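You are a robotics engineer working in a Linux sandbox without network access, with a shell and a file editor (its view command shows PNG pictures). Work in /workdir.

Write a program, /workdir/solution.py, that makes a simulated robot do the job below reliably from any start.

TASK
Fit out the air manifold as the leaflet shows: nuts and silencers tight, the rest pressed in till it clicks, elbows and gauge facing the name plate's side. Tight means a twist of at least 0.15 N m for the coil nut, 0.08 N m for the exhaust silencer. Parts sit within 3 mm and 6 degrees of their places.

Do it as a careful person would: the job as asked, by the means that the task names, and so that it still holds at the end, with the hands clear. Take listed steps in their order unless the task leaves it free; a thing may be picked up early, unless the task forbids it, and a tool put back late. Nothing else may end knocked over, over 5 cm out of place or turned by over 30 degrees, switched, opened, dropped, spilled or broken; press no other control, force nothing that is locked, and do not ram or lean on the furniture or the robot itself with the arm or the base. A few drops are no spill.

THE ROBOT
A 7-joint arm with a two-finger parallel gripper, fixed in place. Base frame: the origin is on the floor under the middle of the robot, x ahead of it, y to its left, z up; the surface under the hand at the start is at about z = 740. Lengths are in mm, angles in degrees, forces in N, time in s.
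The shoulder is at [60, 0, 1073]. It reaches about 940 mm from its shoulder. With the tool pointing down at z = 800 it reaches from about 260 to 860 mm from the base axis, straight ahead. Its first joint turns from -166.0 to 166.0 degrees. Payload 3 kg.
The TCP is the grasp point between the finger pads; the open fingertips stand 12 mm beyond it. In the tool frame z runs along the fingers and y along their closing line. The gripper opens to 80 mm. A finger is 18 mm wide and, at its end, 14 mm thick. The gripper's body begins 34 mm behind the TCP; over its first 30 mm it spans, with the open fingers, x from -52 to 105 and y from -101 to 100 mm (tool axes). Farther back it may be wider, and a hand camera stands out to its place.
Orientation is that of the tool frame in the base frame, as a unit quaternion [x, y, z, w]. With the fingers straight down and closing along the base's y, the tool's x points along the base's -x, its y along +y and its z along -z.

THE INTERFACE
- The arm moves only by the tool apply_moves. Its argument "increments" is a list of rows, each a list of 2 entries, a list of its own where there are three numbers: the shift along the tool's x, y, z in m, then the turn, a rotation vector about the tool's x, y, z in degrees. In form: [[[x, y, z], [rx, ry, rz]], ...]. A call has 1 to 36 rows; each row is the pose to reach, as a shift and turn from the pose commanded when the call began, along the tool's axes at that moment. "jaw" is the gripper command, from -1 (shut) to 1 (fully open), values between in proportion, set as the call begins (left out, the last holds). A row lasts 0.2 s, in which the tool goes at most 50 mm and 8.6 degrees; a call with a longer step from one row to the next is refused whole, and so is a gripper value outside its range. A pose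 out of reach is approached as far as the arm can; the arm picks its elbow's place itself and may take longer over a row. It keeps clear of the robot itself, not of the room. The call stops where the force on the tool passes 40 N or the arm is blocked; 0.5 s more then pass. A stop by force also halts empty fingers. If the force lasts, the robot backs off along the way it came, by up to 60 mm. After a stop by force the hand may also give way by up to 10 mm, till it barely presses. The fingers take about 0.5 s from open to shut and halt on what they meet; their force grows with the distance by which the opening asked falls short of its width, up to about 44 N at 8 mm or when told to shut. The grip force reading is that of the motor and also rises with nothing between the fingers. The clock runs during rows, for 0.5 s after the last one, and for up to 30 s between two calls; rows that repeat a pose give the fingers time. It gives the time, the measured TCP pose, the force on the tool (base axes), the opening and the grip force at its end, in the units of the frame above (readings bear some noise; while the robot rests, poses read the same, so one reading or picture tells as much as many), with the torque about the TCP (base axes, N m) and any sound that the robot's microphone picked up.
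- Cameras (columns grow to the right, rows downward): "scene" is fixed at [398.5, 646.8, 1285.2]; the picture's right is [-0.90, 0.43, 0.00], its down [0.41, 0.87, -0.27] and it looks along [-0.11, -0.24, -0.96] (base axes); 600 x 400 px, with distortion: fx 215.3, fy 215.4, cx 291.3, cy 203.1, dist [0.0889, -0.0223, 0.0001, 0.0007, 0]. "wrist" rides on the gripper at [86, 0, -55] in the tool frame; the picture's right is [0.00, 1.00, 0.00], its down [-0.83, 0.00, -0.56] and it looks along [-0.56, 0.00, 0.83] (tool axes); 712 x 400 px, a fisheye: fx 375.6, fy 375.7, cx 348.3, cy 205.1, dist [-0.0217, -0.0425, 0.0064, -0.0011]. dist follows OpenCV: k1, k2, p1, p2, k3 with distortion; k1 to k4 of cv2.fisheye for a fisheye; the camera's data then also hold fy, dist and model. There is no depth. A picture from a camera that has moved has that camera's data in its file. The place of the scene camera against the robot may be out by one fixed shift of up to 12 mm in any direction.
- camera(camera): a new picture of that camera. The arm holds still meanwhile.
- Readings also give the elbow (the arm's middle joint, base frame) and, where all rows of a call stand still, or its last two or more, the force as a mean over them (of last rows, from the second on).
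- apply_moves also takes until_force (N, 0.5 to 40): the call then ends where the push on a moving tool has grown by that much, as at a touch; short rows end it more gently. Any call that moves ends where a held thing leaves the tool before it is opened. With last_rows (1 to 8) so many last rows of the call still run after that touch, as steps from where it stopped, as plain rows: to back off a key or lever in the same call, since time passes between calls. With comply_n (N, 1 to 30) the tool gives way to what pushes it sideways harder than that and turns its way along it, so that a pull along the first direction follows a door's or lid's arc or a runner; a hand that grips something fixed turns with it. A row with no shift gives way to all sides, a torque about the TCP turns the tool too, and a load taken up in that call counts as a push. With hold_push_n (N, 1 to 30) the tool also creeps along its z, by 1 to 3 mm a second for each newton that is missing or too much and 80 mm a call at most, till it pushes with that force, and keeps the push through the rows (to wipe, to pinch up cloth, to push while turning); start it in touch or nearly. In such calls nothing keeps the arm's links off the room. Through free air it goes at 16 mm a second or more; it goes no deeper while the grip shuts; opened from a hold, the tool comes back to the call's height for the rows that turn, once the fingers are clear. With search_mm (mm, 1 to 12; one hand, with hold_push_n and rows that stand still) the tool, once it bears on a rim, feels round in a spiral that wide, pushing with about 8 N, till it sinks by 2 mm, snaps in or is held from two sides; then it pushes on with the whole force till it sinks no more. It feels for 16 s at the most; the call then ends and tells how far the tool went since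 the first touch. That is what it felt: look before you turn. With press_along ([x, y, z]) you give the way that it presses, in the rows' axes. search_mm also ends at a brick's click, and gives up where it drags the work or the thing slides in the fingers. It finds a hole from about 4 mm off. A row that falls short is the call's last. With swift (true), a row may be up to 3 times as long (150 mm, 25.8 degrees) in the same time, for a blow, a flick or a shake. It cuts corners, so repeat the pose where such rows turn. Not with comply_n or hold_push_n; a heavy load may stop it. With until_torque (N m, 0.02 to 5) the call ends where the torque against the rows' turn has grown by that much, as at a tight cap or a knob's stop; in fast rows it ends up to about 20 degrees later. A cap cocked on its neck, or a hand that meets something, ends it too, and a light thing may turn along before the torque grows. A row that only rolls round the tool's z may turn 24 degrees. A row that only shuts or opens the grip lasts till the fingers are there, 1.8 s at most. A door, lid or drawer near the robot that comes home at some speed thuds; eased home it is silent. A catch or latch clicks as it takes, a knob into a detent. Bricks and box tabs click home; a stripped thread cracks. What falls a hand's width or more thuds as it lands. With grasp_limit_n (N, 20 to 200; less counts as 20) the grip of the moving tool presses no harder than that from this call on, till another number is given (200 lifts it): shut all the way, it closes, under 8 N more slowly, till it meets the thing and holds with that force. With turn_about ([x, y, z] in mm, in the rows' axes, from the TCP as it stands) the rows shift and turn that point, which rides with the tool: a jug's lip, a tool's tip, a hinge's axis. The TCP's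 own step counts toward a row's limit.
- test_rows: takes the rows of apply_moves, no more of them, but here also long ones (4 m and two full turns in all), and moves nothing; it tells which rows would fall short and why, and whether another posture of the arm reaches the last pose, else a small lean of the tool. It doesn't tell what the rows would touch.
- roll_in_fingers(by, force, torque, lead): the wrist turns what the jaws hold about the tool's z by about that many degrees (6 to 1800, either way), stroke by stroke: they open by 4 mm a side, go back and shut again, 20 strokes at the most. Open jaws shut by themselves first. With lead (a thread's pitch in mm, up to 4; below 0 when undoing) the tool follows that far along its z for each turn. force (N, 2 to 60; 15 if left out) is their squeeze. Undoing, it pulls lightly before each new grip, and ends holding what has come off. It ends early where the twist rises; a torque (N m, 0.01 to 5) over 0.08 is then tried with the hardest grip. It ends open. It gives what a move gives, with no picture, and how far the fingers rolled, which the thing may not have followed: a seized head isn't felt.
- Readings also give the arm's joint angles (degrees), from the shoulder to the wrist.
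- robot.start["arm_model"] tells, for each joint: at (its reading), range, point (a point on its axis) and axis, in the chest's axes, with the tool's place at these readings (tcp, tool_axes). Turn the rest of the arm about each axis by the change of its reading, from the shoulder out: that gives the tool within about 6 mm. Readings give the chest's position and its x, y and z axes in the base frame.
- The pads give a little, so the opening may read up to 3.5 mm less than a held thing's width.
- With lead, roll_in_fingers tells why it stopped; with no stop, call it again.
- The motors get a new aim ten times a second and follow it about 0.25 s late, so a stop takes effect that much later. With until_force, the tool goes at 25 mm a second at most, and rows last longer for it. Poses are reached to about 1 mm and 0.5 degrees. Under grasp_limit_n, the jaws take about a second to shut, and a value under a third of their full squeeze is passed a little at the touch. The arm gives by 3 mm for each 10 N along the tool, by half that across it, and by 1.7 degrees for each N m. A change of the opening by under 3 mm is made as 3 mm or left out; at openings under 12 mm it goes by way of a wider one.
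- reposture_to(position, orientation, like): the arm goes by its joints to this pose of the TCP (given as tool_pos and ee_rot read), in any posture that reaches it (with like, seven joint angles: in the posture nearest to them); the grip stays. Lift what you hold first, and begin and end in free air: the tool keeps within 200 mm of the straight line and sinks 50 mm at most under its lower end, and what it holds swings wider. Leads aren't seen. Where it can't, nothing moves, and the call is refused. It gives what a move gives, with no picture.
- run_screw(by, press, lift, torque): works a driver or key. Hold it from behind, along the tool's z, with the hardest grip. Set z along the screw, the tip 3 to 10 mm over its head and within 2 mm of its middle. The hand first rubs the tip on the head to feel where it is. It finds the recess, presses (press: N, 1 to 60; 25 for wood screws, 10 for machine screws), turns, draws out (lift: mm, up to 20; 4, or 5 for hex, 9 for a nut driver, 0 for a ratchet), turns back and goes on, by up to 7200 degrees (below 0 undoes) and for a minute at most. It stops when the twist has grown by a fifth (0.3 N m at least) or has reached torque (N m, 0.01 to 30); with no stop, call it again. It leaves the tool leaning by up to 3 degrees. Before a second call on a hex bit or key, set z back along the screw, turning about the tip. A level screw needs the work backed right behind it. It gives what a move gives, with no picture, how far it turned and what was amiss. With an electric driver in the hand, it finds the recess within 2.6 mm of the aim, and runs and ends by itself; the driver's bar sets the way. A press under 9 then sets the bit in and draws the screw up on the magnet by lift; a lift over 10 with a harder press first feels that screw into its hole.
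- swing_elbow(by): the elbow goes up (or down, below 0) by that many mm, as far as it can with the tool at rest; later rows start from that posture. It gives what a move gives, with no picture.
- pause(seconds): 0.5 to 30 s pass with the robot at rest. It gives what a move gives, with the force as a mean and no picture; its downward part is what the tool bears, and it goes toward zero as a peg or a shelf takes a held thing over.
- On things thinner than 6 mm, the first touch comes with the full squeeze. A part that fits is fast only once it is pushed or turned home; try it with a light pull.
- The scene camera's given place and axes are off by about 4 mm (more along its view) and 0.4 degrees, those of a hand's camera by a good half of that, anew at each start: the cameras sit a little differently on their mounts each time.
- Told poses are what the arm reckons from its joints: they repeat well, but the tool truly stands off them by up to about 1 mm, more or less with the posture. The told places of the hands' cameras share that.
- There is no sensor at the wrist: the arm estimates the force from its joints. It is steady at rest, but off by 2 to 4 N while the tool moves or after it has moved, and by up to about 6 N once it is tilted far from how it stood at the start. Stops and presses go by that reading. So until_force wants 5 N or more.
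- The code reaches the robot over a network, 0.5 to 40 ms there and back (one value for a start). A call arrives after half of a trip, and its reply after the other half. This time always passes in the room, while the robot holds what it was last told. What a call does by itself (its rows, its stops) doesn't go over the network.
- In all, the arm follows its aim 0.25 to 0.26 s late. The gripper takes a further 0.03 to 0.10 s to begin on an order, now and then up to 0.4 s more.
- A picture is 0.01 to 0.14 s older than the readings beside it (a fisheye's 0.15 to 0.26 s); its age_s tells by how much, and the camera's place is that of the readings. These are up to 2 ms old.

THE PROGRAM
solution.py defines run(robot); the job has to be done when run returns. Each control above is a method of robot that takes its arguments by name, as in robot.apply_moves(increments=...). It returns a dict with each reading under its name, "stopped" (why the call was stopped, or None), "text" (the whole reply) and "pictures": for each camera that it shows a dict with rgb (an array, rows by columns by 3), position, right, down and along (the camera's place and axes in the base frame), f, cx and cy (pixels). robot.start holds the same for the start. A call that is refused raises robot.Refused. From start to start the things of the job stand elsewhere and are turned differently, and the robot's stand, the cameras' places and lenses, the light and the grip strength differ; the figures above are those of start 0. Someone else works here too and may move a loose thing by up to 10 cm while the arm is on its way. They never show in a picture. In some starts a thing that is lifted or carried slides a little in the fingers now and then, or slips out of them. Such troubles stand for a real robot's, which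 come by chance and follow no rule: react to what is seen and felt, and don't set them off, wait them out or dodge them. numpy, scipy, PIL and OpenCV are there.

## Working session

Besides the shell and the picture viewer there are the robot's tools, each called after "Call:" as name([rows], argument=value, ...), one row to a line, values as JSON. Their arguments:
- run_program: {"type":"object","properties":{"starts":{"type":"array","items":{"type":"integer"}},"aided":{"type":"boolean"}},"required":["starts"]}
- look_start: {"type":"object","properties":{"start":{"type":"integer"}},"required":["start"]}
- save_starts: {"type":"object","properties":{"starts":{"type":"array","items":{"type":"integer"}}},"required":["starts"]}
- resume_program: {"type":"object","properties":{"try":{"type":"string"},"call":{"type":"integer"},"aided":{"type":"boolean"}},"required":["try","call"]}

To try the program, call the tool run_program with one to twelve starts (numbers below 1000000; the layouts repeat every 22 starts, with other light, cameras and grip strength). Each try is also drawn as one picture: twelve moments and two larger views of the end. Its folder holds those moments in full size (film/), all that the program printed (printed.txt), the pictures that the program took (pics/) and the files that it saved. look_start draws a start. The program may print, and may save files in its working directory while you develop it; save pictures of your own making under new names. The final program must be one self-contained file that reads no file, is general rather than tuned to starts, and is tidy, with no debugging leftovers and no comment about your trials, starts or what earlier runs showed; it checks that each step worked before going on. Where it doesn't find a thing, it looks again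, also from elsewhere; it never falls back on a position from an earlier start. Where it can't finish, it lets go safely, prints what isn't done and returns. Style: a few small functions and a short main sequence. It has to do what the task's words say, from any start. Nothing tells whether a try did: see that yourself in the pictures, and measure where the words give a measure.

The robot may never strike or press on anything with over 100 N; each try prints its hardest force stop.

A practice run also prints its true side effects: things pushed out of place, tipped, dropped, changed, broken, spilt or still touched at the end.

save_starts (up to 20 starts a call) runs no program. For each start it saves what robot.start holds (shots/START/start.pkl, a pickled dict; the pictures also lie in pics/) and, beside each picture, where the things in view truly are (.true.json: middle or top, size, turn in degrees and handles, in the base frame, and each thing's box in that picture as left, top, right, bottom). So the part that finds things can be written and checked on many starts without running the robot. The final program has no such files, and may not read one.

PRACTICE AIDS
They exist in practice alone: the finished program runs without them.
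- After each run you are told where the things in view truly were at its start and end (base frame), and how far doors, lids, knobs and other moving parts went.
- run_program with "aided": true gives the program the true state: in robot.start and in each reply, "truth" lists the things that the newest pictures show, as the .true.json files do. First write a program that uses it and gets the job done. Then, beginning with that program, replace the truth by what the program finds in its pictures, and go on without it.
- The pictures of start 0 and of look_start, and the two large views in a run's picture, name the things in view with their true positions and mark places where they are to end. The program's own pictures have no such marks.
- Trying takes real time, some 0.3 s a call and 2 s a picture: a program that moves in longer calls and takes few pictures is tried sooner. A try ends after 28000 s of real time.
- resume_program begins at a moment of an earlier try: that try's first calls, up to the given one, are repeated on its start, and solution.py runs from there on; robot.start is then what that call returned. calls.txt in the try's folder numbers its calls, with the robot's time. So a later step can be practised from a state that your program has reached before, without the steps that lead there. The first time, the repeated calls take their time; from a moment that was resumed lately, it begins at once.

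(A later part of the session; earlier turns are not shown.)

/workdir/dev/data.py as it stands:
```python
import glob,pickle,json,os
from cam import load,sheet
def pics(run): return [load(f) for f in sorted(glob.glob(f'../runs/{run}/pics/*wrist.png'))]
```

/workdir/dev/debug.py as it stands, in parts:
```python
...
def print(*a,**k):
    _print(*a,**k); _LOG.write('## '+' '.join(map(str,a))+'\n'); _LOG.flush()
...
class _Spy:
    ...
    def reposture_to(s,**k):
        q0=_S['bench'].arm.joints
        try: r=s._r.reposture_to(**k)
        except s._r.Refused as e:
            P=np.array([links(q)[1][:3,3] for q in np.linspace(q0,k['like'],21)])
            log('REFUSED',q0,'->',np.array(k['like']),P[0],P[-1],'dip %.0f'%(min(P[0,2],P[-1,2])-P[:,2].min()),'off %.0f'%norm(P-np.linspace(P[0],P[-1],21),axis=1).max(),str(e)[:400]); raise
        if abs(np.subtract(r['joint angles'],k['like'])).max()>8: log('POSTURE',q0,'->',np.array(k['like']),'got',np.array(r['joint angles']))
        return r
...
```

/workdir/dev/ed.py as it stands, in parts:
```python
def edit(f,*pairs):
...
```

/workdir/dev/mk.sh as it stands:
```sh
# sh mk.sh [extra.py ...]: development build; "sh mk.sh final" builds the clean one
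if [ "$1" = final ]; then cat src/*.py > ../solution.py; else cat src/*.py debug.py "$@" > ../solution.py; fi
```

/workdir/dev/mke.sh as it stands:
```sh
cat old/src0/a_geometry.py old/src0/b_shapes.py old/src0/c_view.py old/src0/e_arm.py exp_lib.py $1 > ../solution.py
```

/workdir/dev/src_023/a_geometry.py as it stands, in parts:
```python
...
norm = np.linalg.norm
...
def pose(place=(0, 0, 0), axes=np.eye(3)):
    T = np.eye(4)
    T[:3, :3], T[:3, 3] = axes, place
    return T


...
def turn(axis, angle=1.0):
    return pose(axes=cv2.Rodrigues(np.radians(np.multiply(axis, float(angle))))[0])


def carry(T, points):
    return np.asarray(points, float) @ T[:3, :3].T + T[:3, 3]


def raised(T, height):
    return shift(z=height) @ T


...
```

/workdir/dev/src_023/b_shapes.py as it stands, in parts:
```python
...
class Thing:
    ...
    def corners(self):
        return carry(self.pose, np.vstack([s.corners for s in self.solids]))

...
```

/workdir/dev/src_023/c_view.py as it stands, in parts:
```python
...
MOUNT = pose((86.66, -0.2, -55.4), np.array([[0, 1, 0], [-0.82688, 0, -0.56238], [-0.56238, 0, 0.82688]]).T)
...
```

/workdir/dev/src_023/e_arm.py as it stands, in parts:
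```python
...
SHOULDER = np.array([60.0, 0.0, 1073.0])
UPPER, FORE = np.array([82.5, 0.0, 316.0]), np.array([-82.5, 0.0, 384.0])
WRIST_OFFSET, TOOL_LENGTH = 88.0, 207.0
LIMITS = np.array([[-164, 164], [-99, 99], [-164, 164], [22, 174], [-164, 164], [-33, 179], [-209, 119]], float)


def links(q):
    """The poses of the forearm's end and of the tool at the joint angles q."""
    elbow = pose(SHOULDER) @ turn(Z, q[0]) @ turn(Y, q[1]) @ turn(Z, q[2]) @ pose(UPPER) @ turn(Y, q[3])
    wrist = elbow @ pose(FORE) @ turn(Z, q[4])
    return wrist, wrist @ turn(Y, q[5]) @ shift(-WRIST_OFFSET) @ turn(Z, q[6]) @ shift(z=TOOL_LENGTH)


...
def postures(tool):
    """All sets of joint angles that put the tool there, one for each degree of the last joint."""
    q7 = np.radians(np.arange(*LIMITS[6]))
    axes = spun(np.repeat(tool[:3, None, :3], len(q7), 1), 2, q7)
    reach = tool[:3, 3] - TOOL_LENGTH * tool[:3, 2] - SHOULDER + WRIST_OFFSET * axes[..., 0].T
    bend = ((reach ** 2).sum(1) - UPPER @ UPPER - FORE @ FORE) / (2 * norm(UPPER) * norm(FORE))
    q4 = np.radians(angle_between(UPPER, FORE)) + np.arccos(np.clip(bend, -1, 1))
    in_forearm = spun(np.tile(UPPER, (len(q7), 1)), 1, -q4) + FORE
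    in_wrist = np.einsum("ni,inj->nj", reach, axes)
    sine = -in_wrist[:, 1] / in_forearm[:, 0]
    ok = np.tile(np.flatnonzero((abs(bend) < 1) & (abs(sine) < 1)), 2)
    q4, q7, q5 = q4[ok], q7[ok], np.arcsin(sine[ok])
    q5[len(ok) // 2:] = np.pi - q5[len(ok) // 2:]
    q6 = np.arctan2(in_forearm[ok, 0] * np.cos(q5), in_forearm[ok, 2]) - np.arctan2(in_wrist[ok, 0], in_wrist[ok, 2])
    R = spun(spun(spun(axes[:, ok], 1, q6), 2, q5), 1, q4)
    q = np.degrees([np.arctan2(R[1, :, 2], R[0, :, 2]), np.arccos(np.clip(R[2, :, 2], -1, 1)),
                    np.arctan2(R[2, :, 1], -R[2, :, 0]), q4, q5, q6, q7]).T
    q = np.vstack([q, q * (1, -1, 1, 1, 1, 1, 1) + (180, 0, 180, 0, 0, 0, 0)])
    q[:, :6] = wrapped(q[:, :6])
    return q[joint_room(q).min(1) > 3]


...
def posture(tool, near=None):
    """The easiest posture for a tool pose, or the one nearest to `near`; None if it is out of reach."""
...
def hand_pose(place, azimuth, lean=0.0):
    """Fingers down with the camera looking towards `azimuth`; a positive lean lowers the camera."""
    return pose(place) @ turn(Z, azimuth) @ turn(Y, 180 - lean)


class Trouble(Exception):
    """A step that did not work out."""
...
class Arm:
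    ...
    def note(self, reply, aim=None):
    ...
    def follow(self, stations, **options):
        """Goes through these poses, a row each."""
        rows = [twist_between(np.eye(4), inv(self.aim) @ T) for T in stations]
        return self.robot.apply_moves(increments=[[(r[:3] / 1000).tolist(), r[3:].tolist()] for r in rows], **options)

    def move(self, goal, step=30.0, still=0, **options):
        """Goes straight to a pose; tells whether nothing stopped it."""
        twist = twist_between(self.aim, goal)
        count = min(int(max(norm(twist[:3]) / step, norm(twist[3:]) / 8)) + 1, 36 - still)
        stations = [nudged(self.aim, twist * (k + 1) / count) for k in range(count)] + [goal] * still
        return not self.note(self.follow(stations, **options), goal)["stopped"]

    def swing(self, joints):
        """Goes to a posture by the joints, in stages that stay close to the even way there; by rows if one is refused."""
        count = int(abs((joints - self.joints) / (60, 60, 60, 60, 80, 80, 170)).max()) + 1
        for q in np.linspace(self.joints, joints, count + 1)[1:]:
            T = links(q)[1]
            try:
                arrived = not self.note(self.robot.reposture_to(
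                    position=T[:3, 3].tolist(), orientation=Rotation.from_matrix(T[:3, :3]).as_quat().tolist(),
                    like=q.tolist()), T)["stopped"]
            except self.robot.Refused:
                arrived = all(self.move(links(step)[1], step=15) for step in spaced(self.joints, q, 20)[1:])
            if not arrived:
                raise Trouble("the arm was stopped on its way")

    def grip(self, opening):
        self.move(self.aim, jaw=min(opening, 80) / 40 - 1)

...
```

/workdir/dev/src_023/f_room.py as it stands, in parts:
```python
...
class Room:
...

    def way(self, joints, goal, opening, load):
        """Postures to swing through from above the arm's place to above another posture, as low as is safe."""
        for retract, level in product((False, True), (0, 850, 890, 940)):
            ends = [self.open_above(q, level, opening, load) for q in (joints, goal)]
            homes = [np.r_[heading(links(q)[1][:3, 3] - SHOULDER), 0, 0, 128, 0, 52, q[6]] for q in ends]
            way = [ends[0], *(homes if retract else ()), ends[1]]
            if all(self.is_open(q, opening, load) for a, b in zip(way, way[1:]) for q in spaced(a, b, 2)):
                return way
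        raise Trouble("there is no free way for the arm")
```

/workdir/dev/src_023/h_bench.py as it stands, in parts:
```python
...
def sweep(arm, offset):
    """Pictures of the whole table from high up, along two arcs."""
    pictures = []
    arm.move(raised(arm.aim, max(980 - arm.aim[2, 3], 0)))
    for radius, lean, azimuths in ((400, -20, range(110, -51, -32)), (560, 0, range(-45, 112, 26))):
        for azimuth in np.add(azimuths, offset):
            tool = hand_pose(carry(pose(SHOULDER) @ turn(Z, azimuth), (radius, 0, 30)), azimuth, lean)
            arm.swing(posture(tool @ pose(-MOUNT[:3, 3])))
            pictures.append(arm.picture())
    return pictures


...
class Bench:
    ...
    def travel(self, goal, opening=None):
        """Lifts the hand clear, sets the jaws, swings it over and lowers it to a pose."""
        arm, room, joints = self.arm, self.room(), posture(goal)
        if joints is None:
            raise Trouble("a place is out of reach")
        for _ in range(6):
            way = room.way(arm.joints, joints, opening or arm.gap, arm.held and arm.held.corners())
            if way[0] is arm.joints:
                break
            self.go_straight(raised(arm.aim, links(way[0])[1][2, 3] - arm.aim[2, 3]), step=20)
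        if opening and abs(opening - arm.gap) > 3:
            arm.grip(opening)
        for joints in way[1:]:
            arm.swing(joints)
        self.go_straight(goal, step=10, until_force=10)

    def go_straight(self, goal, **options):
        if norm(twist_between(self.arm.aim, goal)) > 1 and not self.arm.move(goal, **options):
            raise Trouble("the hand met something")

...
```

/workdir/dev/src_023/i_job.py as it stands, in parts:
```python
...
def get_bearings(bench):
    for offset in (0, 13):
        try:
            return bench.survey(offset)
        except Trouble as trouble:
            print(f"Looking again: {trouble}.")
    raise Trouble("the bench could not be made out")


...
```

```bash
cd /workdir && for s in 95 96 97; do n=$(grep -n "hardest" runs/023_start$s/log.txt | head -1 | cut -d: -f1); echo == $s $n; sed -n "$((n-9)),$((n+4))p" runs/023_start$s/log.txt | sed 's/joints allow a turn[^|]*|\?//' | cut -c1-380; done; grep -n "hardest at 52" runs/023_start97/log.txt | head -1 | cut -c1-100;  n=$(grep -n "hardest at 42" runs/023_start97/log.txt | head -1 | cut -d: -f1); sed -n "$((n-9)),$((n+4))p" runs/023_start97/log.txt | sed 's/joints allow a turn[^|]*|\?//' | cut -c1-380
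```

```text
== 95 933
##   fit sight plug tool axes [ 0.6 -0.4 -0.6] [0.  2.6 0.1] agree 0.29
##   fit sight plug tool axes [-0.3 -0.4 -0.4] [ 0.1 -1.4 -0. ] agree 0.28
##   fit sight plug tool axes [ 2.4 -0.4  1. ] [ 0.1  7.3 -0. ] agree 0.26
##   fit sight block tool axes [-0.1  0.2 -0. ] [-0. -0. -0.] agree 0.48
751 t2038.8 move<insert<seat_part [623.1, -74.3, 820.4] F[0.1, -0.1, -0.1] gap 25.2 q7 -2 
752 t2040.3 move<insert<seat_part [623.4, -74.2, 816.1] F[-2.0, 1.7, 3.6] gap 25.2 q7 -2  stopped in row 5: the force on the tool changed by as much as was asked; the commanded pose now lies on the row's line, as far along as the tool got
753 t2046.9 push<press_home<seat_part [623.0, -73.9, 814.7] F[-5.9, 1.9, 13.1] gap 25.2 q7 -1 
754 t2049.0 push<press_home<seat_part [623.0, -73.9, 814.6] F[-7.6, 2.0, 17.4] gap 25.2 q7 -1 
755 t2055.5 push<press_home<seat_part [622.8, -74.0, 812.9] F[-5.1, -2.0, 12.6] gap 25.2 q7 -1 
756 t2056.5 push<press_home<seat_part [622.8, -74.0, 809.0] F[-2.2, 0.7, 1.6] gap 25.5 q7 -1  heard: snap | stops so far: 1, the hardest at 40 N | stopped in row 3: the force on the tool passed its limit at 40 N (the readings are from after the stop); the commanded pose is now the measured one
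757 t2057.4 move<grip<let_go [622.7, -74.0, 809.0] F[-1.7, 0.4, 0.2] gap 31.3 q7 -1  stops so far: 1, the hardest at 40 N
758 t2058.9 move<let_go<seat_part [622.8, -74.0, 853.5] F[-0.2, 0.0, -0.8] gap 31.3 q7 -2  stops so far: 1, the hardest at 40 N
759 t2059.9 _picture<look<seat_part [622.9, -74.1, 853.5] F[-0.4, 0.5, -0.7] gap 31.3 q7 -2 stops so far: 1, the hardest at 40 N
## picture 760 seat_part
== 96 565
456 t1310.2 _picture<look<sight [273.1, 417.7, 839.0] F[-0.6, -0.6, -2.7] gap 21.8 q7 -111 
## picture 457 sight
##   fit sight nut tool axes [-0.6 -0.   0.3] [ 0.  -0.2  0. ] agree 0.76
##   fit sight nut tool axes [-0.8 -0.   0.4] [ 0.1 -0.5  0. ] agree 0.78
##   fit sight nut tool axes [ 0.7 -0.6  0.6] [-0.1 -2.4  0. ] agree 0.18
##   fit sight nut tool axes [ 0.5  0.2 -0.1] [ 0.3  5.5 -0. ] agree 0.15
##   fit sight nut tool axes [ 0.4 -0.6 -0.8] [-0.1 -2.6 -0. ] agree 0.11
##   fit sight block tool axes [-0.4  0.1  0.3] [-0.  -0.   0.2] agree 0.56
458 t1311.4 move<insert<seat_part [273.9, 418.4, 834.8] F[-1.3, 0.0, -2.3] gap 21.8 q7 -111 
459 t1312.5 move<insert<seat_part [273.4, 417.9, 828.2] F[-0.8, -0.5, -4.2] gap 21.8 q7 -111  stops so far: 1, the hardest at 40 N | stopped in row 4: the force on the tool passed its limit at 40 N (the readings are from after the stop); the commanded pose is now the measured one
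460 t1319.1 screw_tight<seat_part<fit_part [273.2, 419.0, 828.1] F[-1.1, -1.6, -1.2] gap 34.5 q7 -31 stops so far: 1, the hardest at 40 N | fingers rolled: 80.0 | strokes: 2
461 t1321.6 move<screw_tight<seat_part [274.4, 418.0, 827.9] F[-2.2, -2.7, -3.9] gap 34.5 q7 -103  stops so far: 1, the hardest at 40 N
462 t1328.2 screw_tight<seat_part<fit_part [273.8, 417.8, 827.7] F[0.4, -1.8, -2.8] gap 35.1 q7 -26 stops so far: 1, the hardest at 40 N | fingers rolled: 80.0 | strokes: 2
463 t1330.9 move<screw_tight<seat_part [273.6, 417.8, 827.1] F[-0.6, -3.9, -1.4] gap 35.1 q7 -98  stops so far: 1, the hardest at 40 N
== 97 698
##   fit sight plug tool axes [-0.8  0.2 -0.1] [ 0.1 -0.7 -0. ] agree 0.34
##   fit sight plug tool axes [1.5 0.1 3.1] [0.  6.9 0.1] agree 0.47
##   fit sight plug tool axes [-0.6  0.2 -1. ] [0.  0.8 0. ] agree 0.35
##   fit sight block tool axes [-0.2 -0.4  0.2] [-0.  -0.   0.1] agree 0.55
571 t1656.1 move<insert<seat_part [490.1, 564.1, 822.4] F[-2.1, -2.2, 0.2] gap 25.2 q7 20 
572 t1657.7 move<insert<seat_part [490.8, 564.4, 817.1] F[-2.6, -1.9, 2.2] gap 25.2 q7 20  stopped in row 5: the force on the tool changed by as much as was asked; the commanded pose now lies on the row's line, as far along as the tool got
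573 t1664.2 push<press_home<seat_part [490.1, 564.6, 815.8] F[-2.7, -5.0, 12.4] gap 25.2 q7 21 
574 t1666.3 push<press_home<seat_part [490.0, 564.7, 815.8] F[-4.5, -6.9, 17.8] gap 25.2 q7 21 
575 t1672.9 push<press_home<seat_part [490.0, 564.1, 813.5] F[-3.1, -7.3, 13.6] gap 25.2 q7 21 
576 t1673.9 push<press_home<seat_part [490.0, 564.2, 809.7] F[-1.1, -2.8, 2.7] gap 25.2 q7 21  heard: snap | stops so far: 1, the hardest at 42 N | stopped in row 3: the force on the tool passed its limit at 42 N (the readings are from after the stop); the commanded pose is now the measured one
577 t1674.8 move<grip<let_go [490.0, 564.2, 809.6] F[-0.5, -2.4, 1.4] gap 31.4 q7 21  stops so far: 1, the hardest at 42 N
578 t1676.3 move<let_go<seat_part [490.1, 563.8, 854.2] F[0.7, -1.9, 0.1] gap 31.4 q7 21  stops so far: 1, the hardest at 42 N
579 t1677.4 _picture<look<seat_part [490.2, 563.9, 854.2] F[0.9, -1.8, 0.2] gap 31.4 q7 21 stops so far: 1, the hardest at 42 N
## picture 580 seat_part
777:637 t1778.3 move<<genexpr><swing [681.3, 365.7, 787.2] F[-4.5, -2.0, 6.0] gap 30.5 q7 -71 joints
##   fit sight plug tool axes [-0.8  0.2 -0.1] [ 0.1 -0.7 -0. ] agree 0.34
##   fit sight plug tool axes [1.5 0.1 3.1] [0.  6.9 0.1] agree 0.47
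##   fit sight plug tool axes [-0.6  0.2 -1. ] [0.  0.8 0. ] agree 0.35
##   fit sight block tool axes [-0.2 -0.4  0.2] [-0.  -0.   0.1] agree 0.55
571 t1656.1 move<insert<seat_part [490.1, 564.1, 822.4] F[-2.1, -2.2, 0.2] gap 25.2 q7 20 
572 t1657.7 move<insert<seat_part [490.8, 564.4, 817.1] F[-2.6, -1.9, 2.2] gap 25.2 q7 20  stopped in row 5: the force on the tool changed by as much as was asked; the commanded pose now lies on the row's line, as far along as the tool got
573 t1664.2 push<press_home<seat_part [490.1, 564.6, 815.8] F[-2.7, -5.0, 12.4] gap 25.2 q7 21 
574 t1666.3 push<press_home<seat_part [490.0, 564.7, 815.8] F[-4.5, -6.9, 17.8] gap 25.2 q7 21 
575 t1672.9 push<press_home<seat_part [490.0, 564.1, 813.5] F[-3.1, -7.3, 13.6] gap 25.2 q7 21 
576 t1673.9 push<press_home<seat_part [490.0, 564.2, 809.7] F[-1.1, -2.8, 2.7] gap 25.2 q7 21  heard: snap | stops so far: 1, the hardest at 42 N | stopped in row 3: the force on the tool passed its limit at 42 N (the readings are from after the stop); the commanded pose is now the measured one
577 t1674.8 move<grip<let_go [490.0, 564.2, 809.6] F[-0.5, -2.4, 1.4] gap 31.4 q7 21  stops so far: 1, the hardest at 42 N
578 t1676.3 move<let_go<seat_part [490.1, 563.8, 854.2] F[0.7, -1.9, 0.1] gap 31.4 q7 21  stops so far: 1, the hardest at 42 N
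579 t1677.4 _picture<look<seat_part [490.2, 563.9, 854.2] F[0.9, -1.8, 0.2] gap 31.4 q7 21 stops so far: 1, the hardest at 42 N
## picture 580 seat_part
```

```bash
cd /workdir/dev && python3 - <<'E'
from ed import edit
edit('e_arm.py',
("""WRIST_OFFSET, TOOL_LENGTH = 88.0, 207.0
""","""WRIST_OFFSET, TOOL_LENGTH = 88.0, 207.0
MAST, MAST_ROOM = np.array([-145.0, 185.0]), 135  # the mast on the robot's stand, and how far the forearm keeps off it
"""),
('''"""All sets of joint angles that put the tool there, one for each degree of the last joint."""''',
 '''"""All sets of joint angles that put the tool there clear of the mast, one for each degree of the last joint."""'''),
("""    q = np.vstack([q, q * (1, -1""","""    forearm = SHOULDER + np.linspace((R @ UPPER).T, reach[ok], 7)
    q = q[norm(forearm[..., :2] - MAST, axis=2).min(0) > MAST_ROOM]
    q = np.vstack([q, q * (1, -1"""),
('''"""Goes straight to a pose; tells whether nothing stopped it."""''','''"""Goes straight to a pose; tells whether it got there."""'''),
("""        return not self.note(self.follow(stations, **options), goal)["stopped"]
""","""        reply = self.note(self.follow(stations, **options), goal)
        return not reply["stopped"] and "out of reach" not in reply["text"]
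"""),
(('''        """Goes to a posture by the joints''','''    def grip('''),
'''        """Goes to a posture by the joints, in stages that stay close to the even way there; tells whether it could."""
        count = int(abs((joints - self.joints) / (60, 60, 60, 60, 80, 80, 170)).max()) + 1
        for q in np.linspace(self.joints, joints, count + 1)[1:]:
            T = links(q)[1]
            try:
                reply = self.robot.reposture_to(position=T[:3, 3].tolist(), like=q.tolist(),
                                                orientation=Rotation.from_matrix(T[:3, :3]).as_quat().tolist())
            except self.robot.Refused:
                return False
            if self.note(reply, T)["stopped"]:
                raise Trouble("the arm was stopped on its way")
        return True

'''))
edit('f_room.py',
("def way(self, joints, goal, opening, load):","def way(self, joints, goal, opening, load, lowest):"),
("for retract, level in product((False, True), (0, 850, 890, 940)):","for retract, level in product((False, True), sorted({max(lowest, z) for z in (0, 850, 890, 940)})):"))
edit('h_bench.py',
(('''        """Lifts the hand clear, sets the jaws''','''    def go_straight'''),
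'''        """Lifts the hand clear, sets the jaws, swings it over and lowers it to a pose; a swing refused is tried higher."""
        arm, room, joints, lowest = self.arm, self.room(), posture(goal), 0
        if joints is None:
            raise Trouble("a place is out of reach")
        for _ in range(12):
            way = room.way(arm.joints, joints, opening or arm.gap, arm.held and arm.held.corners(), lowest)
            if way[0] is not arm.joints:
                self.go_straight(raised(arm.aim, links(way[0])[1][2, 3] - arm.aim[2, 3]), step=20)
                continue
            if opening and abs(opening - arm.gap) > 3:
                arm.grip(opening)
            if all(arm.swing(q) for q in way[1:]):
                return self.go_straight(goal, step=10, until_force=10)
            lowest = min(max(lowest, arm.aim[2, 3]) + 40, 1020)
        raise Trouble("the arm could not be swung over")

'''),
("range(110, -51, -32)), (560, 0, range(-45, 112, 26))","range(107, -54, -32)), (560, 0, range(-48, 109, 26))"))
edit('i_job.py',("for offset in (0, 13):","for offset in (0, -13):"))
E
cat ed.py; sed -n '/def swing/,/def push/p' src/e_arm.py; sed -n '/def travel/,/def look(/p' src/h_bench.py; python3 - <<'E'
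from lib import *
for off in (0,-13):
  for radius, lean, azimuths in ((400, -20, range(107, -54, -32)), (560, 0, range(-48, 109, 26))):
    for azimuth in np.add(azimuths, off):
        tool = hand_pose(carry(pose(SHOULDER) @ turn(Z, azimuth), (radius, 0, 30)), azimuth, lean)
        print(radius,azimuth,posture(tool @ pose(-MOUNT[:3, 3])))
t=time.time()
for i in range(300): posture(hand_pose((400,300,800),i,0))
print((time.time()-t)/300)
E
```

```text
def edit(f,*pairs):
    s=open('/workdir/dev/src/'+f).read()
    for a,b in pairs:
        if isinstance(a,tuple):
            i=s.index(a[0]); a=s[i:s.index(a[1],i) if a[1] else None]
        assert s.count(a)==1,(f,a)
        s=s.replace(a,b)
    open('/workdir/dev/src/'+f,'w').write(s)
    def swing(self, joints):
        """Goes to a posture by the joints, in stages that stay close to the even way there; tells whether it could."""
        count = int(abs((joints - self.joints) / (60, 60, 60, 60, 80, 80, 170)).max()) + 1
        for q in np.linspace(self.joints, joints, count + 1)[1:]:
            T = links(q)[1]
            try:
                reply = self.robot.reposture_to(position=T[:3, 3].tolist(), like=q.tolist(),
                                                orientation=Rotation.from_matrix(T[:3, :3]).as_quat().tolist())
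            except self.robot.Refused:
                return False
            if self.note(reply, T)["stopped"]:
                raise Trouble("the arm was stopped on its way")
        return True

    def grip(self, opening):
        self.move(self.aim, jaw=min(opening, 80) / 40 - 1)

    def push(self, force, wiggle=False, **options):
    def travel(self, goal, opening=None):
        """Lifts the hand clear, sets the jaws, swings it over and lowers it to a pose; a swing refused is tried higher."""
        arm, room, joints, lowest = self.arm, self.room(), posture(goal), 0
        if joints is None:
            raise Trouble("a place is out of reach")
        for _ in range(12):
            way = room.way(arm.joints, joints, opening or arm.gap, arm.held and arm.held.corners(), lowest)
            if way[0] is not arm.joints:
                self.go_straight(raised(arm.aim, links(way[0])[1][2, 3] - arm.aim[2, 3]), step=20)
                continue
            if opening and abs(opening - arm.gap) > 3:
                arm.grip(opening)
            if all(arm.swing(q) for q in way[1:]):
                return self.go_straight(goal, step=10, until_force=10)
            lowest = min(max(lowest, arm.aim[2, 3]) + 40, 1020)
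        raise Trouble("the arm could not be swung over")

    def go_straight(self, goal, **options):
        if norm(twist_between(self.arm.aim, goal)) > 1 and not self.arm.move(goal, **options):
            raise Trouble("the hand met something")

    def look(self):
400 107 [110.7   0.4  -3.7 123.    0.   76.6   0. ]
400 75 [ 78.7   0.4  -3.7 123.    0.   76.6   0. ]
400 43 [ 46.7   0.4  -3.7 123.    0.   76.6   0. ]
400 11 [ 14.7   0.4  -3.7 123.    0.   76.6   0. ]
400 -21 [-17.3   0.4  -3.7 123.    0.   76.6   0. ]
400 -53 [-49.3   0.4  -3.7 123.    0.   76.6   0. ]
560 -48 [-47.9  18.2  -0.1  97.6   0.   64.2   0. ]
560 -22 [-21.9  18.2  -0.1  97.6   0.   64.2   0. ]
560 4 [ 4.1 18.2 -0.1 97.6  0.  64.2  0. ]
560 30 [30.1 18.2 -0.1 97.6  0.  64.2  0. ]
560 56 [56.1 18.2 -0.1 97.6  0.  64.2  0. ]
560 82 [82.1 18.2 -0.1 97.6  0.  64.2  0. ]
560 108 [108.1  18.2  -0.1  97.6   0.   64.2   0. ]
400 94 [ 97.7   0.4  -3.7 123.    0.   76.6   0. ]
400 62 [ 65.7   0.4  -3.7 123.    0.   76.6   0. ]
400 30 [ 33.7   0.4  -3.7 123.    0.   76.6   0. ]
400 -2 [  1.7   0.4  -3.7 123.    0.   76.6   0. ]
400 -34 [-30.3   0.4  -3.7 123.    0.   76.6   0. ]
400 -66 [-62.3   0.4  -3.7 123.    0.   76.6   0. ]
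560 -61 [-60.9  18.2  -0.1  97.6   0.   64.2   0. ]
560 -35 [-34.9  18.2  -0.1  97.6   0.   64.2   0. ]
560 -9 [-8.9 18.2 -0.1 97.6  0.  64.2  0. ]
560 17 [17.1 18.2 -0.1 97.6  0.  64.2  0. ]
560 43 [43.1 18.2 -0.1 97.6  0.  64.2  0. ]
560 69 [69.1 18.2 -0.1 97.6  0.  64.2  0. ]
560 95 [95.1 18.2 -0.1 97.6  0.  64.2  0. ]
0.0005685655275980632
```

```bash
cd /workdir/dev && python3 - <<'E'
from lib import *
print(posture(hand_pose((1400,300,800),0,0)), posture(hand_pose((-200,400,800),0,0)), posture(hand_pose((-100,600,760),90,0)))
E
cat t_plan.py; (time python3 t_plan.py 10 11 12 13 14 15 > /tmp/p1.txt 2>&1) 2>&1 | grep real & (time python3 t_plan.py 16 17 18 19 20 21 > /tmp/p2.txt 2>&1) 2>&1 | grep real; wait; cut -c1-400 /tmp/p1.txt /tmp/p2.txt | head -80
```

```text
None [  65.1   34.3   51.3  136.7  -54.8   32.6 -199. ] [104.8  40.9   0.1 109.1  -0.1  30.1  15. ]
from lib import *
def scene(l):
    run={12:'015_start56'}.get(l, f'015_start{44+l}' if l<11 else f'014_start{22+l}')
    st=pickle.load(open(f'../runs/{run}/'+('survey.pkl' if l in(8,) else 'final.pkl'),'rb'))
    b=Bench(None); b.scenery={t.name:t for t in things_of(st['scenery'])}; L=things_of(st['loose'])
    for k,n in COUNTS.items(): b.loose+=sorted([p for p in L if p.name==k],key=lambda p:p.blur)[:n]
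    for p in b.loose: p.blur=min(p.blur,250)
    b.search=lambda *a:None
    return b,st
lean=lambda T:round(np.degrees(np.arcsin(-T[2,0])))
def simulate(l,verbose=False):
    b,st=scene(l); out=[]; t0=time.process_time(); tool,q=st['tool'],st['joints']; worst=0; n=0
    for kind,seat in STEPS:
        txt=kind[:3]+':'
        for k in range(8):
            t1=time.process_time()
            try: m=next_move(b,kind,seat,0)
            except Trouble as e: txt+='FAIL'; break
            worst=max(worst,time.process_time()-t1); n+=1
            if m.part.name!=kind: txt+='<'+m.part.name+'>'
            S,G=m.source@m.grasp,m.goal@m.grasp
            txt+=f'{m.host.name[0]}({m.cost:.0f})' if m.cost>9 or verbose else m.host.name[0]
            if verbose: print(kind,m.part.centre(),m.host.name,m.goal[:3,3],lean(S),lean(G),m.width,round(m.cost,1))
            try:
                room=b.room(); A=room.open_above(posture(S),S[2,3]+35,m.width+40)
                w=room.way(q,A,m.width+40,None); txt+='*'*(len(w)>2)
                b.loose.remove(m.part); load=m.part.at(inv(m.grasp)).corners()
                w=b.room().way(posture(S),posture(raised(G,20)),m.width,load); txt+='*'*(len(w)>2)
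            except Trouble as e:
                txt+='[noway]'
                if m.part in b.loose: b.loose.remove(m.part)
            tool,q=G,posture(G)
            if m.host.name=='block': b.fitted.append(m.part.at(m.goal)); break
            g=m.goal if m.host.name!='table' else raised(m.goal,740-m.part.at(m.goal).corners()[:,2].min())
            b.loose.append(replace(m.part,pose=g,blur=0 if m.host.name!='table' else 200))
        out.append(txt)
    print(l,' '.join(out),f'moves {n} cpu {time.process_time()-t0:.0f} worst {worst:.0f}',flush=True)
if __name__=='__main__':
    for l in sys.argv[1:]: simulate(int(l),len(sys.argv)==2)
real	0m3.110s
real	0m3.300s
Traceback (most recent call last):
  File "/workdir/dev/t_plan.py", line 39, in <module>
    for l in sys.argv[1:]: simulate(int(l),len(sys.argv)==2)
                           ~~~~~~~~^^^^^^^^^^^^^^^^^^^^^^^^^
  File "/workdir/dev/t_plan.py", line 26, in simulate
    w=room.way(q,A,m.width+40,None); txt+='*'*(len(w)>2)
TypeError: Room.way() missing 1 required positional argument: 'lowest'
Traceback (most recent call last):
  File "/workdir/dev/t_plan.py", line 39, in <module>
    for l in sys.argv[1:]: simulate(int(l),len(sys.argv)==2)
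                           ~~~~~~~~^^^^^^^^^^^^^^^^^^^^^^^^^
  File "/workdir/dev/t_plan.py", line 26, in simulate
    w=room.way(q,A,m.width+40,None); txt+='*'*(len(w)>2)
TypeError: Room.way() missing 1 required positional argument: 'lowest'
```

```bash
cd /workdir/dev && sed -i 's/m.width+40,None)/m.width+40,None,0)/; s/m.width,load); txt/m.width,load,0); txt/' t_plan.py; export OMP_NUM_THREADS=1 OPENBLAS_NUM_THREADS=1; (time python3 t_plan.py 0 1 2 3 4 5 10 11 12 13 14 > /tmp/p1.txt 2>&1) 2>&1 | grep real & (time python3 t_plan.py 6 7 8 9 15 16 17 18 19 20 21 > /tmp/p2.txt 2>&1) 2>&1 | grep real; wait; cut -c1-400 /tmp/p1.txt /tmp/p2.txt | head -80
```

```text
Still running in the background as job /tmp/bash_jobs.1000/50ad88860773 (pid 4581).
```

```bash
cut -c1-400 /tmp/p1.txt /tmp/p2.txt
```

```text
0 sil:trb sil:ttrb coi:b coi:b coi:b nut:b nut:b nut:b plu:p(13)b plu:p(16)b plu:t(11)p(12)b elb:r(13)b elb:r(13)b elb:t(14)r(12)b cap:r(9)b cap:r(9)b cap:rb gau:rb moves 35 cpu 99 worst 18
1 sil:trb sil:t(10)rb coi:b coi:b coi:b nut:b nut:b nut:b plu:p(13)b plu:p(18)b plu:tp(12)b elb:r(11)b elb:r(12)b elb:tr(11)b cap:rb cap:rb cap:trb gau:r(9)b moves 35 cpu 74 worst 9
2 sil:rb sil:trb coi:b coi:b coi:b nut:b nut:b nut:b plu:p(12)b plu:p(16)b plu:t*p(16)b elb:r(11)b elb:r(13)b elb:tr(11)b cap:rb cap:rb cap:trb gau:t(11)rb moves 35 cpu 94 worst 16
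3 sil:rb sil:rb coi:b coi:b coi:b nut:b nut:b nut:b plu:p(12)b plu:p(18)b plu:t(11)p(13)b elb:r(11)b elb:r(13)b elb:t(11)r(11)b cap:r(9)b cap:trb cap:trb gau:tt(11)rb moves 36 cpu 104 worst 18
4 sil:rb sil:trb coi:b coi:b coi:b nut:b nut:b nut:b plu:p(11)b plu:p(11)b plu:p(11)b elb:t(12)r(11)b elb:t(11)r(11)b elb:t(17)r(12)b cap:rb cap:r(10)b cap:tr(10)b gau:r(9)b moves 35 cpu 78 worst 9
5 sil:trb sil:tr(10)b coi:b coi:b coi:b nut:b nut:b nut:b plu:p(12)b plu:p(12)b plu:p(16)b elb:t(11)r(12)b elb:t(11)r(12)b elb:t(15)r(12)b cap:r(9)b cap:r(11)b cap:trb gau:r(9)b moves 36 cpu 97 worst 14
10 sil:trb sil:trb coi:b coi:b coi:b nut:b nut:b nut:b plu:p(12)b plu:p(13)b plu:tp(14)b elb:r(12)b elb:r(12)b elb:t(11)r(12)b cap:rb cap:rb cap:tr(14)b gau:t(11)r(13)b moves 36 cpu 96 worst 13
11 sil:<nut>t<elbow>ttrb sil:trb coi:b coi:b coi:b nut:b nut:b nut:b plu:p(12)b plu:p(13)b plu:t(13)p(12)b elb:r(12)b elb:r(11)b elb:t(11)r(11)b cap:rb cap:rb cap:r(9)b gau:t(12)r(9)b moves 37 cpu 84 worst 14
12 sil:rb sil:t*rb coi:b coi:b coi:b nut:b nut:b nut:b plu:p(11)b plu:p(15)b plu:p(12)b elb:r(12)b elb:t(13)r(12)b elb:tr(12)b cap:rb cap:r(12)b cap:trb gau:rb moves 34 cpu 99 worst 18
13 sil:<gauge>trb sil:tr(10)b coi:b coi:b coi:b nut:b nut:b nut:b plu:p(14)b plu:tp(16)b plu:t(14)p(11)b elb:r(11)b elb:r(11)b elb:t(11)r(11)b cap:rb cap:rb cap:tr(9)b gau:r(9)b moves 36 cpu 84 worst 12
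14 sil:rb sil:rb coi:b coi:b coi:b nut:b nut:b nut:b plu:p(12)b plu:t(10)p(12)b plu:t(12)p(12)b elb:r(11)b elb:tr(12)b elb:tr(12)b cap:r(9)b cap:rb cap:t(10)r(9)b gau:rb moves 35 cpu 74 worst 15
6 sil:trb sil:trb coi:b coi:b coi:b nut:b nut:b nut:t*b plu:p(14)b plu:p(17)b plu:p(16)b elb:r(20)b elb:tr(12)b elb:tr(13)b cap:r(10)b cap:r(10)b cap:tr(9)b gau:rb moves 36 cpu 107 worst 19
7 sil:trb sil:trb coi:b coi:b coi:b nut:b nut:b nut:b(10) plu:p(12)b plu:p(13)b plu:p(12)b elb:t(11)r(12)b elb:t(12)r(12)b elb:tr(12)b cap:rb cap:r(9)b cap:r(10)b gau:t(11)rb moves 36 cpu 119 worst 18
8 sil:rb sil:trb coi:b coi:b coi:b nut:b nut:b nut:b plu:p(14)b plu:p(15)b plu:p(15)b elb:r(11)b elb:r(13)b elb:t(13)r(11)b cap:r(10)b cap:tr(15)b cap:tr(9)b gau:r(9)b moves 34 cpu 98 worst 15
9 sil:trb sil:trb coi:b coi:b coi:b nut:b nut:b nut:b plu:p(12)b plu:p(12)b plu:p(13)b elb:r(12)b elb:r(12)b elb:t(11)r(12)b cap:rb cap:rb cap:tr(9)b gau:r(10)b moves 34 cpu 74 worst 10
15 sil:<cap>trb sil:trb coi:b coi:b coi:b nut:b nut:b nut:t(11)b plu:p(11)b plu:p(12)b plu:t(9)p(11)b elb:r(11)b elb:tr(12)b elb:tr(11)b cap:rb cap:rb cap:trb gau:r(9)b moves 37 cpu 128 worst 26
16 sil:rb sil:rb coi:b coi:b coi:b nut:b nut:b nut:b plu:p(12)b plu:p(15)b plu:t(12)p(14)b elb:r(11)b elb:r(11)b elb:t(15)r(11)b cap:rb cap:r(10)b cap:tr(9)b gau:tr(9)b moves 34 cpu 84 worst 11
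17 sil:rb sil:trb coi:b coi:b coi:b nut:b nut:b nut:b plu:p(12)b plu:p(12)b plu:tp(11)b elb:r(11)b elb:r(12)b elb:tr(11)b cap:r(10)b cap:tr(12)b cap:trb gau:tr(9)b moves 36 cpu 91 worst 14
18 sil:ttrb sil:tr(11)b coi:b coi:b coi:b nut:b nut:b nut:b plu:p(12)b plu:p(16)b plu:p(16)b elb:t(11)r(13)b elb:t(12)r(11)b elb:t(15)r(11)b cap:rb cap:r(9)b cap:tr(10)b gau:rb moves 37 cpu 141 worst 19
19 sil:rb sil:trb coi:b coi:b coi:b nut:b nut:b nut:b plu:p(12)b plu:p(12)b plu:p(12)b elb:b elb:r(11)b elb:tr(11)b cap:rb cap:rb cap:trb gau:r(10)b moves 32 cpu 104 worst 18
20 sil:rb sil:trb coi:b coi:b coi:b nut:b nut:b nut:tb plu:p(11)b plu:p(12)b plu:p(12)b elb:r(11)b elb:r(13)b elb:t(11)r(11)b cap:rb cap:rb cap:trb gau:r(9)b moves 34 cpu 86 worst 12
21 sil:trb sil:trb coi:b coi:b coi:b nut:b nut:b nut:b plu:p(12)b plu:t(12)p(12)b plu:t(15)p(12)b elb:r(11)b elb:r(11)b elb:tr(11)b cap:rb cap:r(10)b cap:tr(18)b gau:r(9)b moves 36 cpu 74 worst 11
```

```bash
cd /workdir/dev && sh mk.sh && python3 -c "import ast;ast.parse(open('../solution.py').read())"
```

```text
(no output)
```

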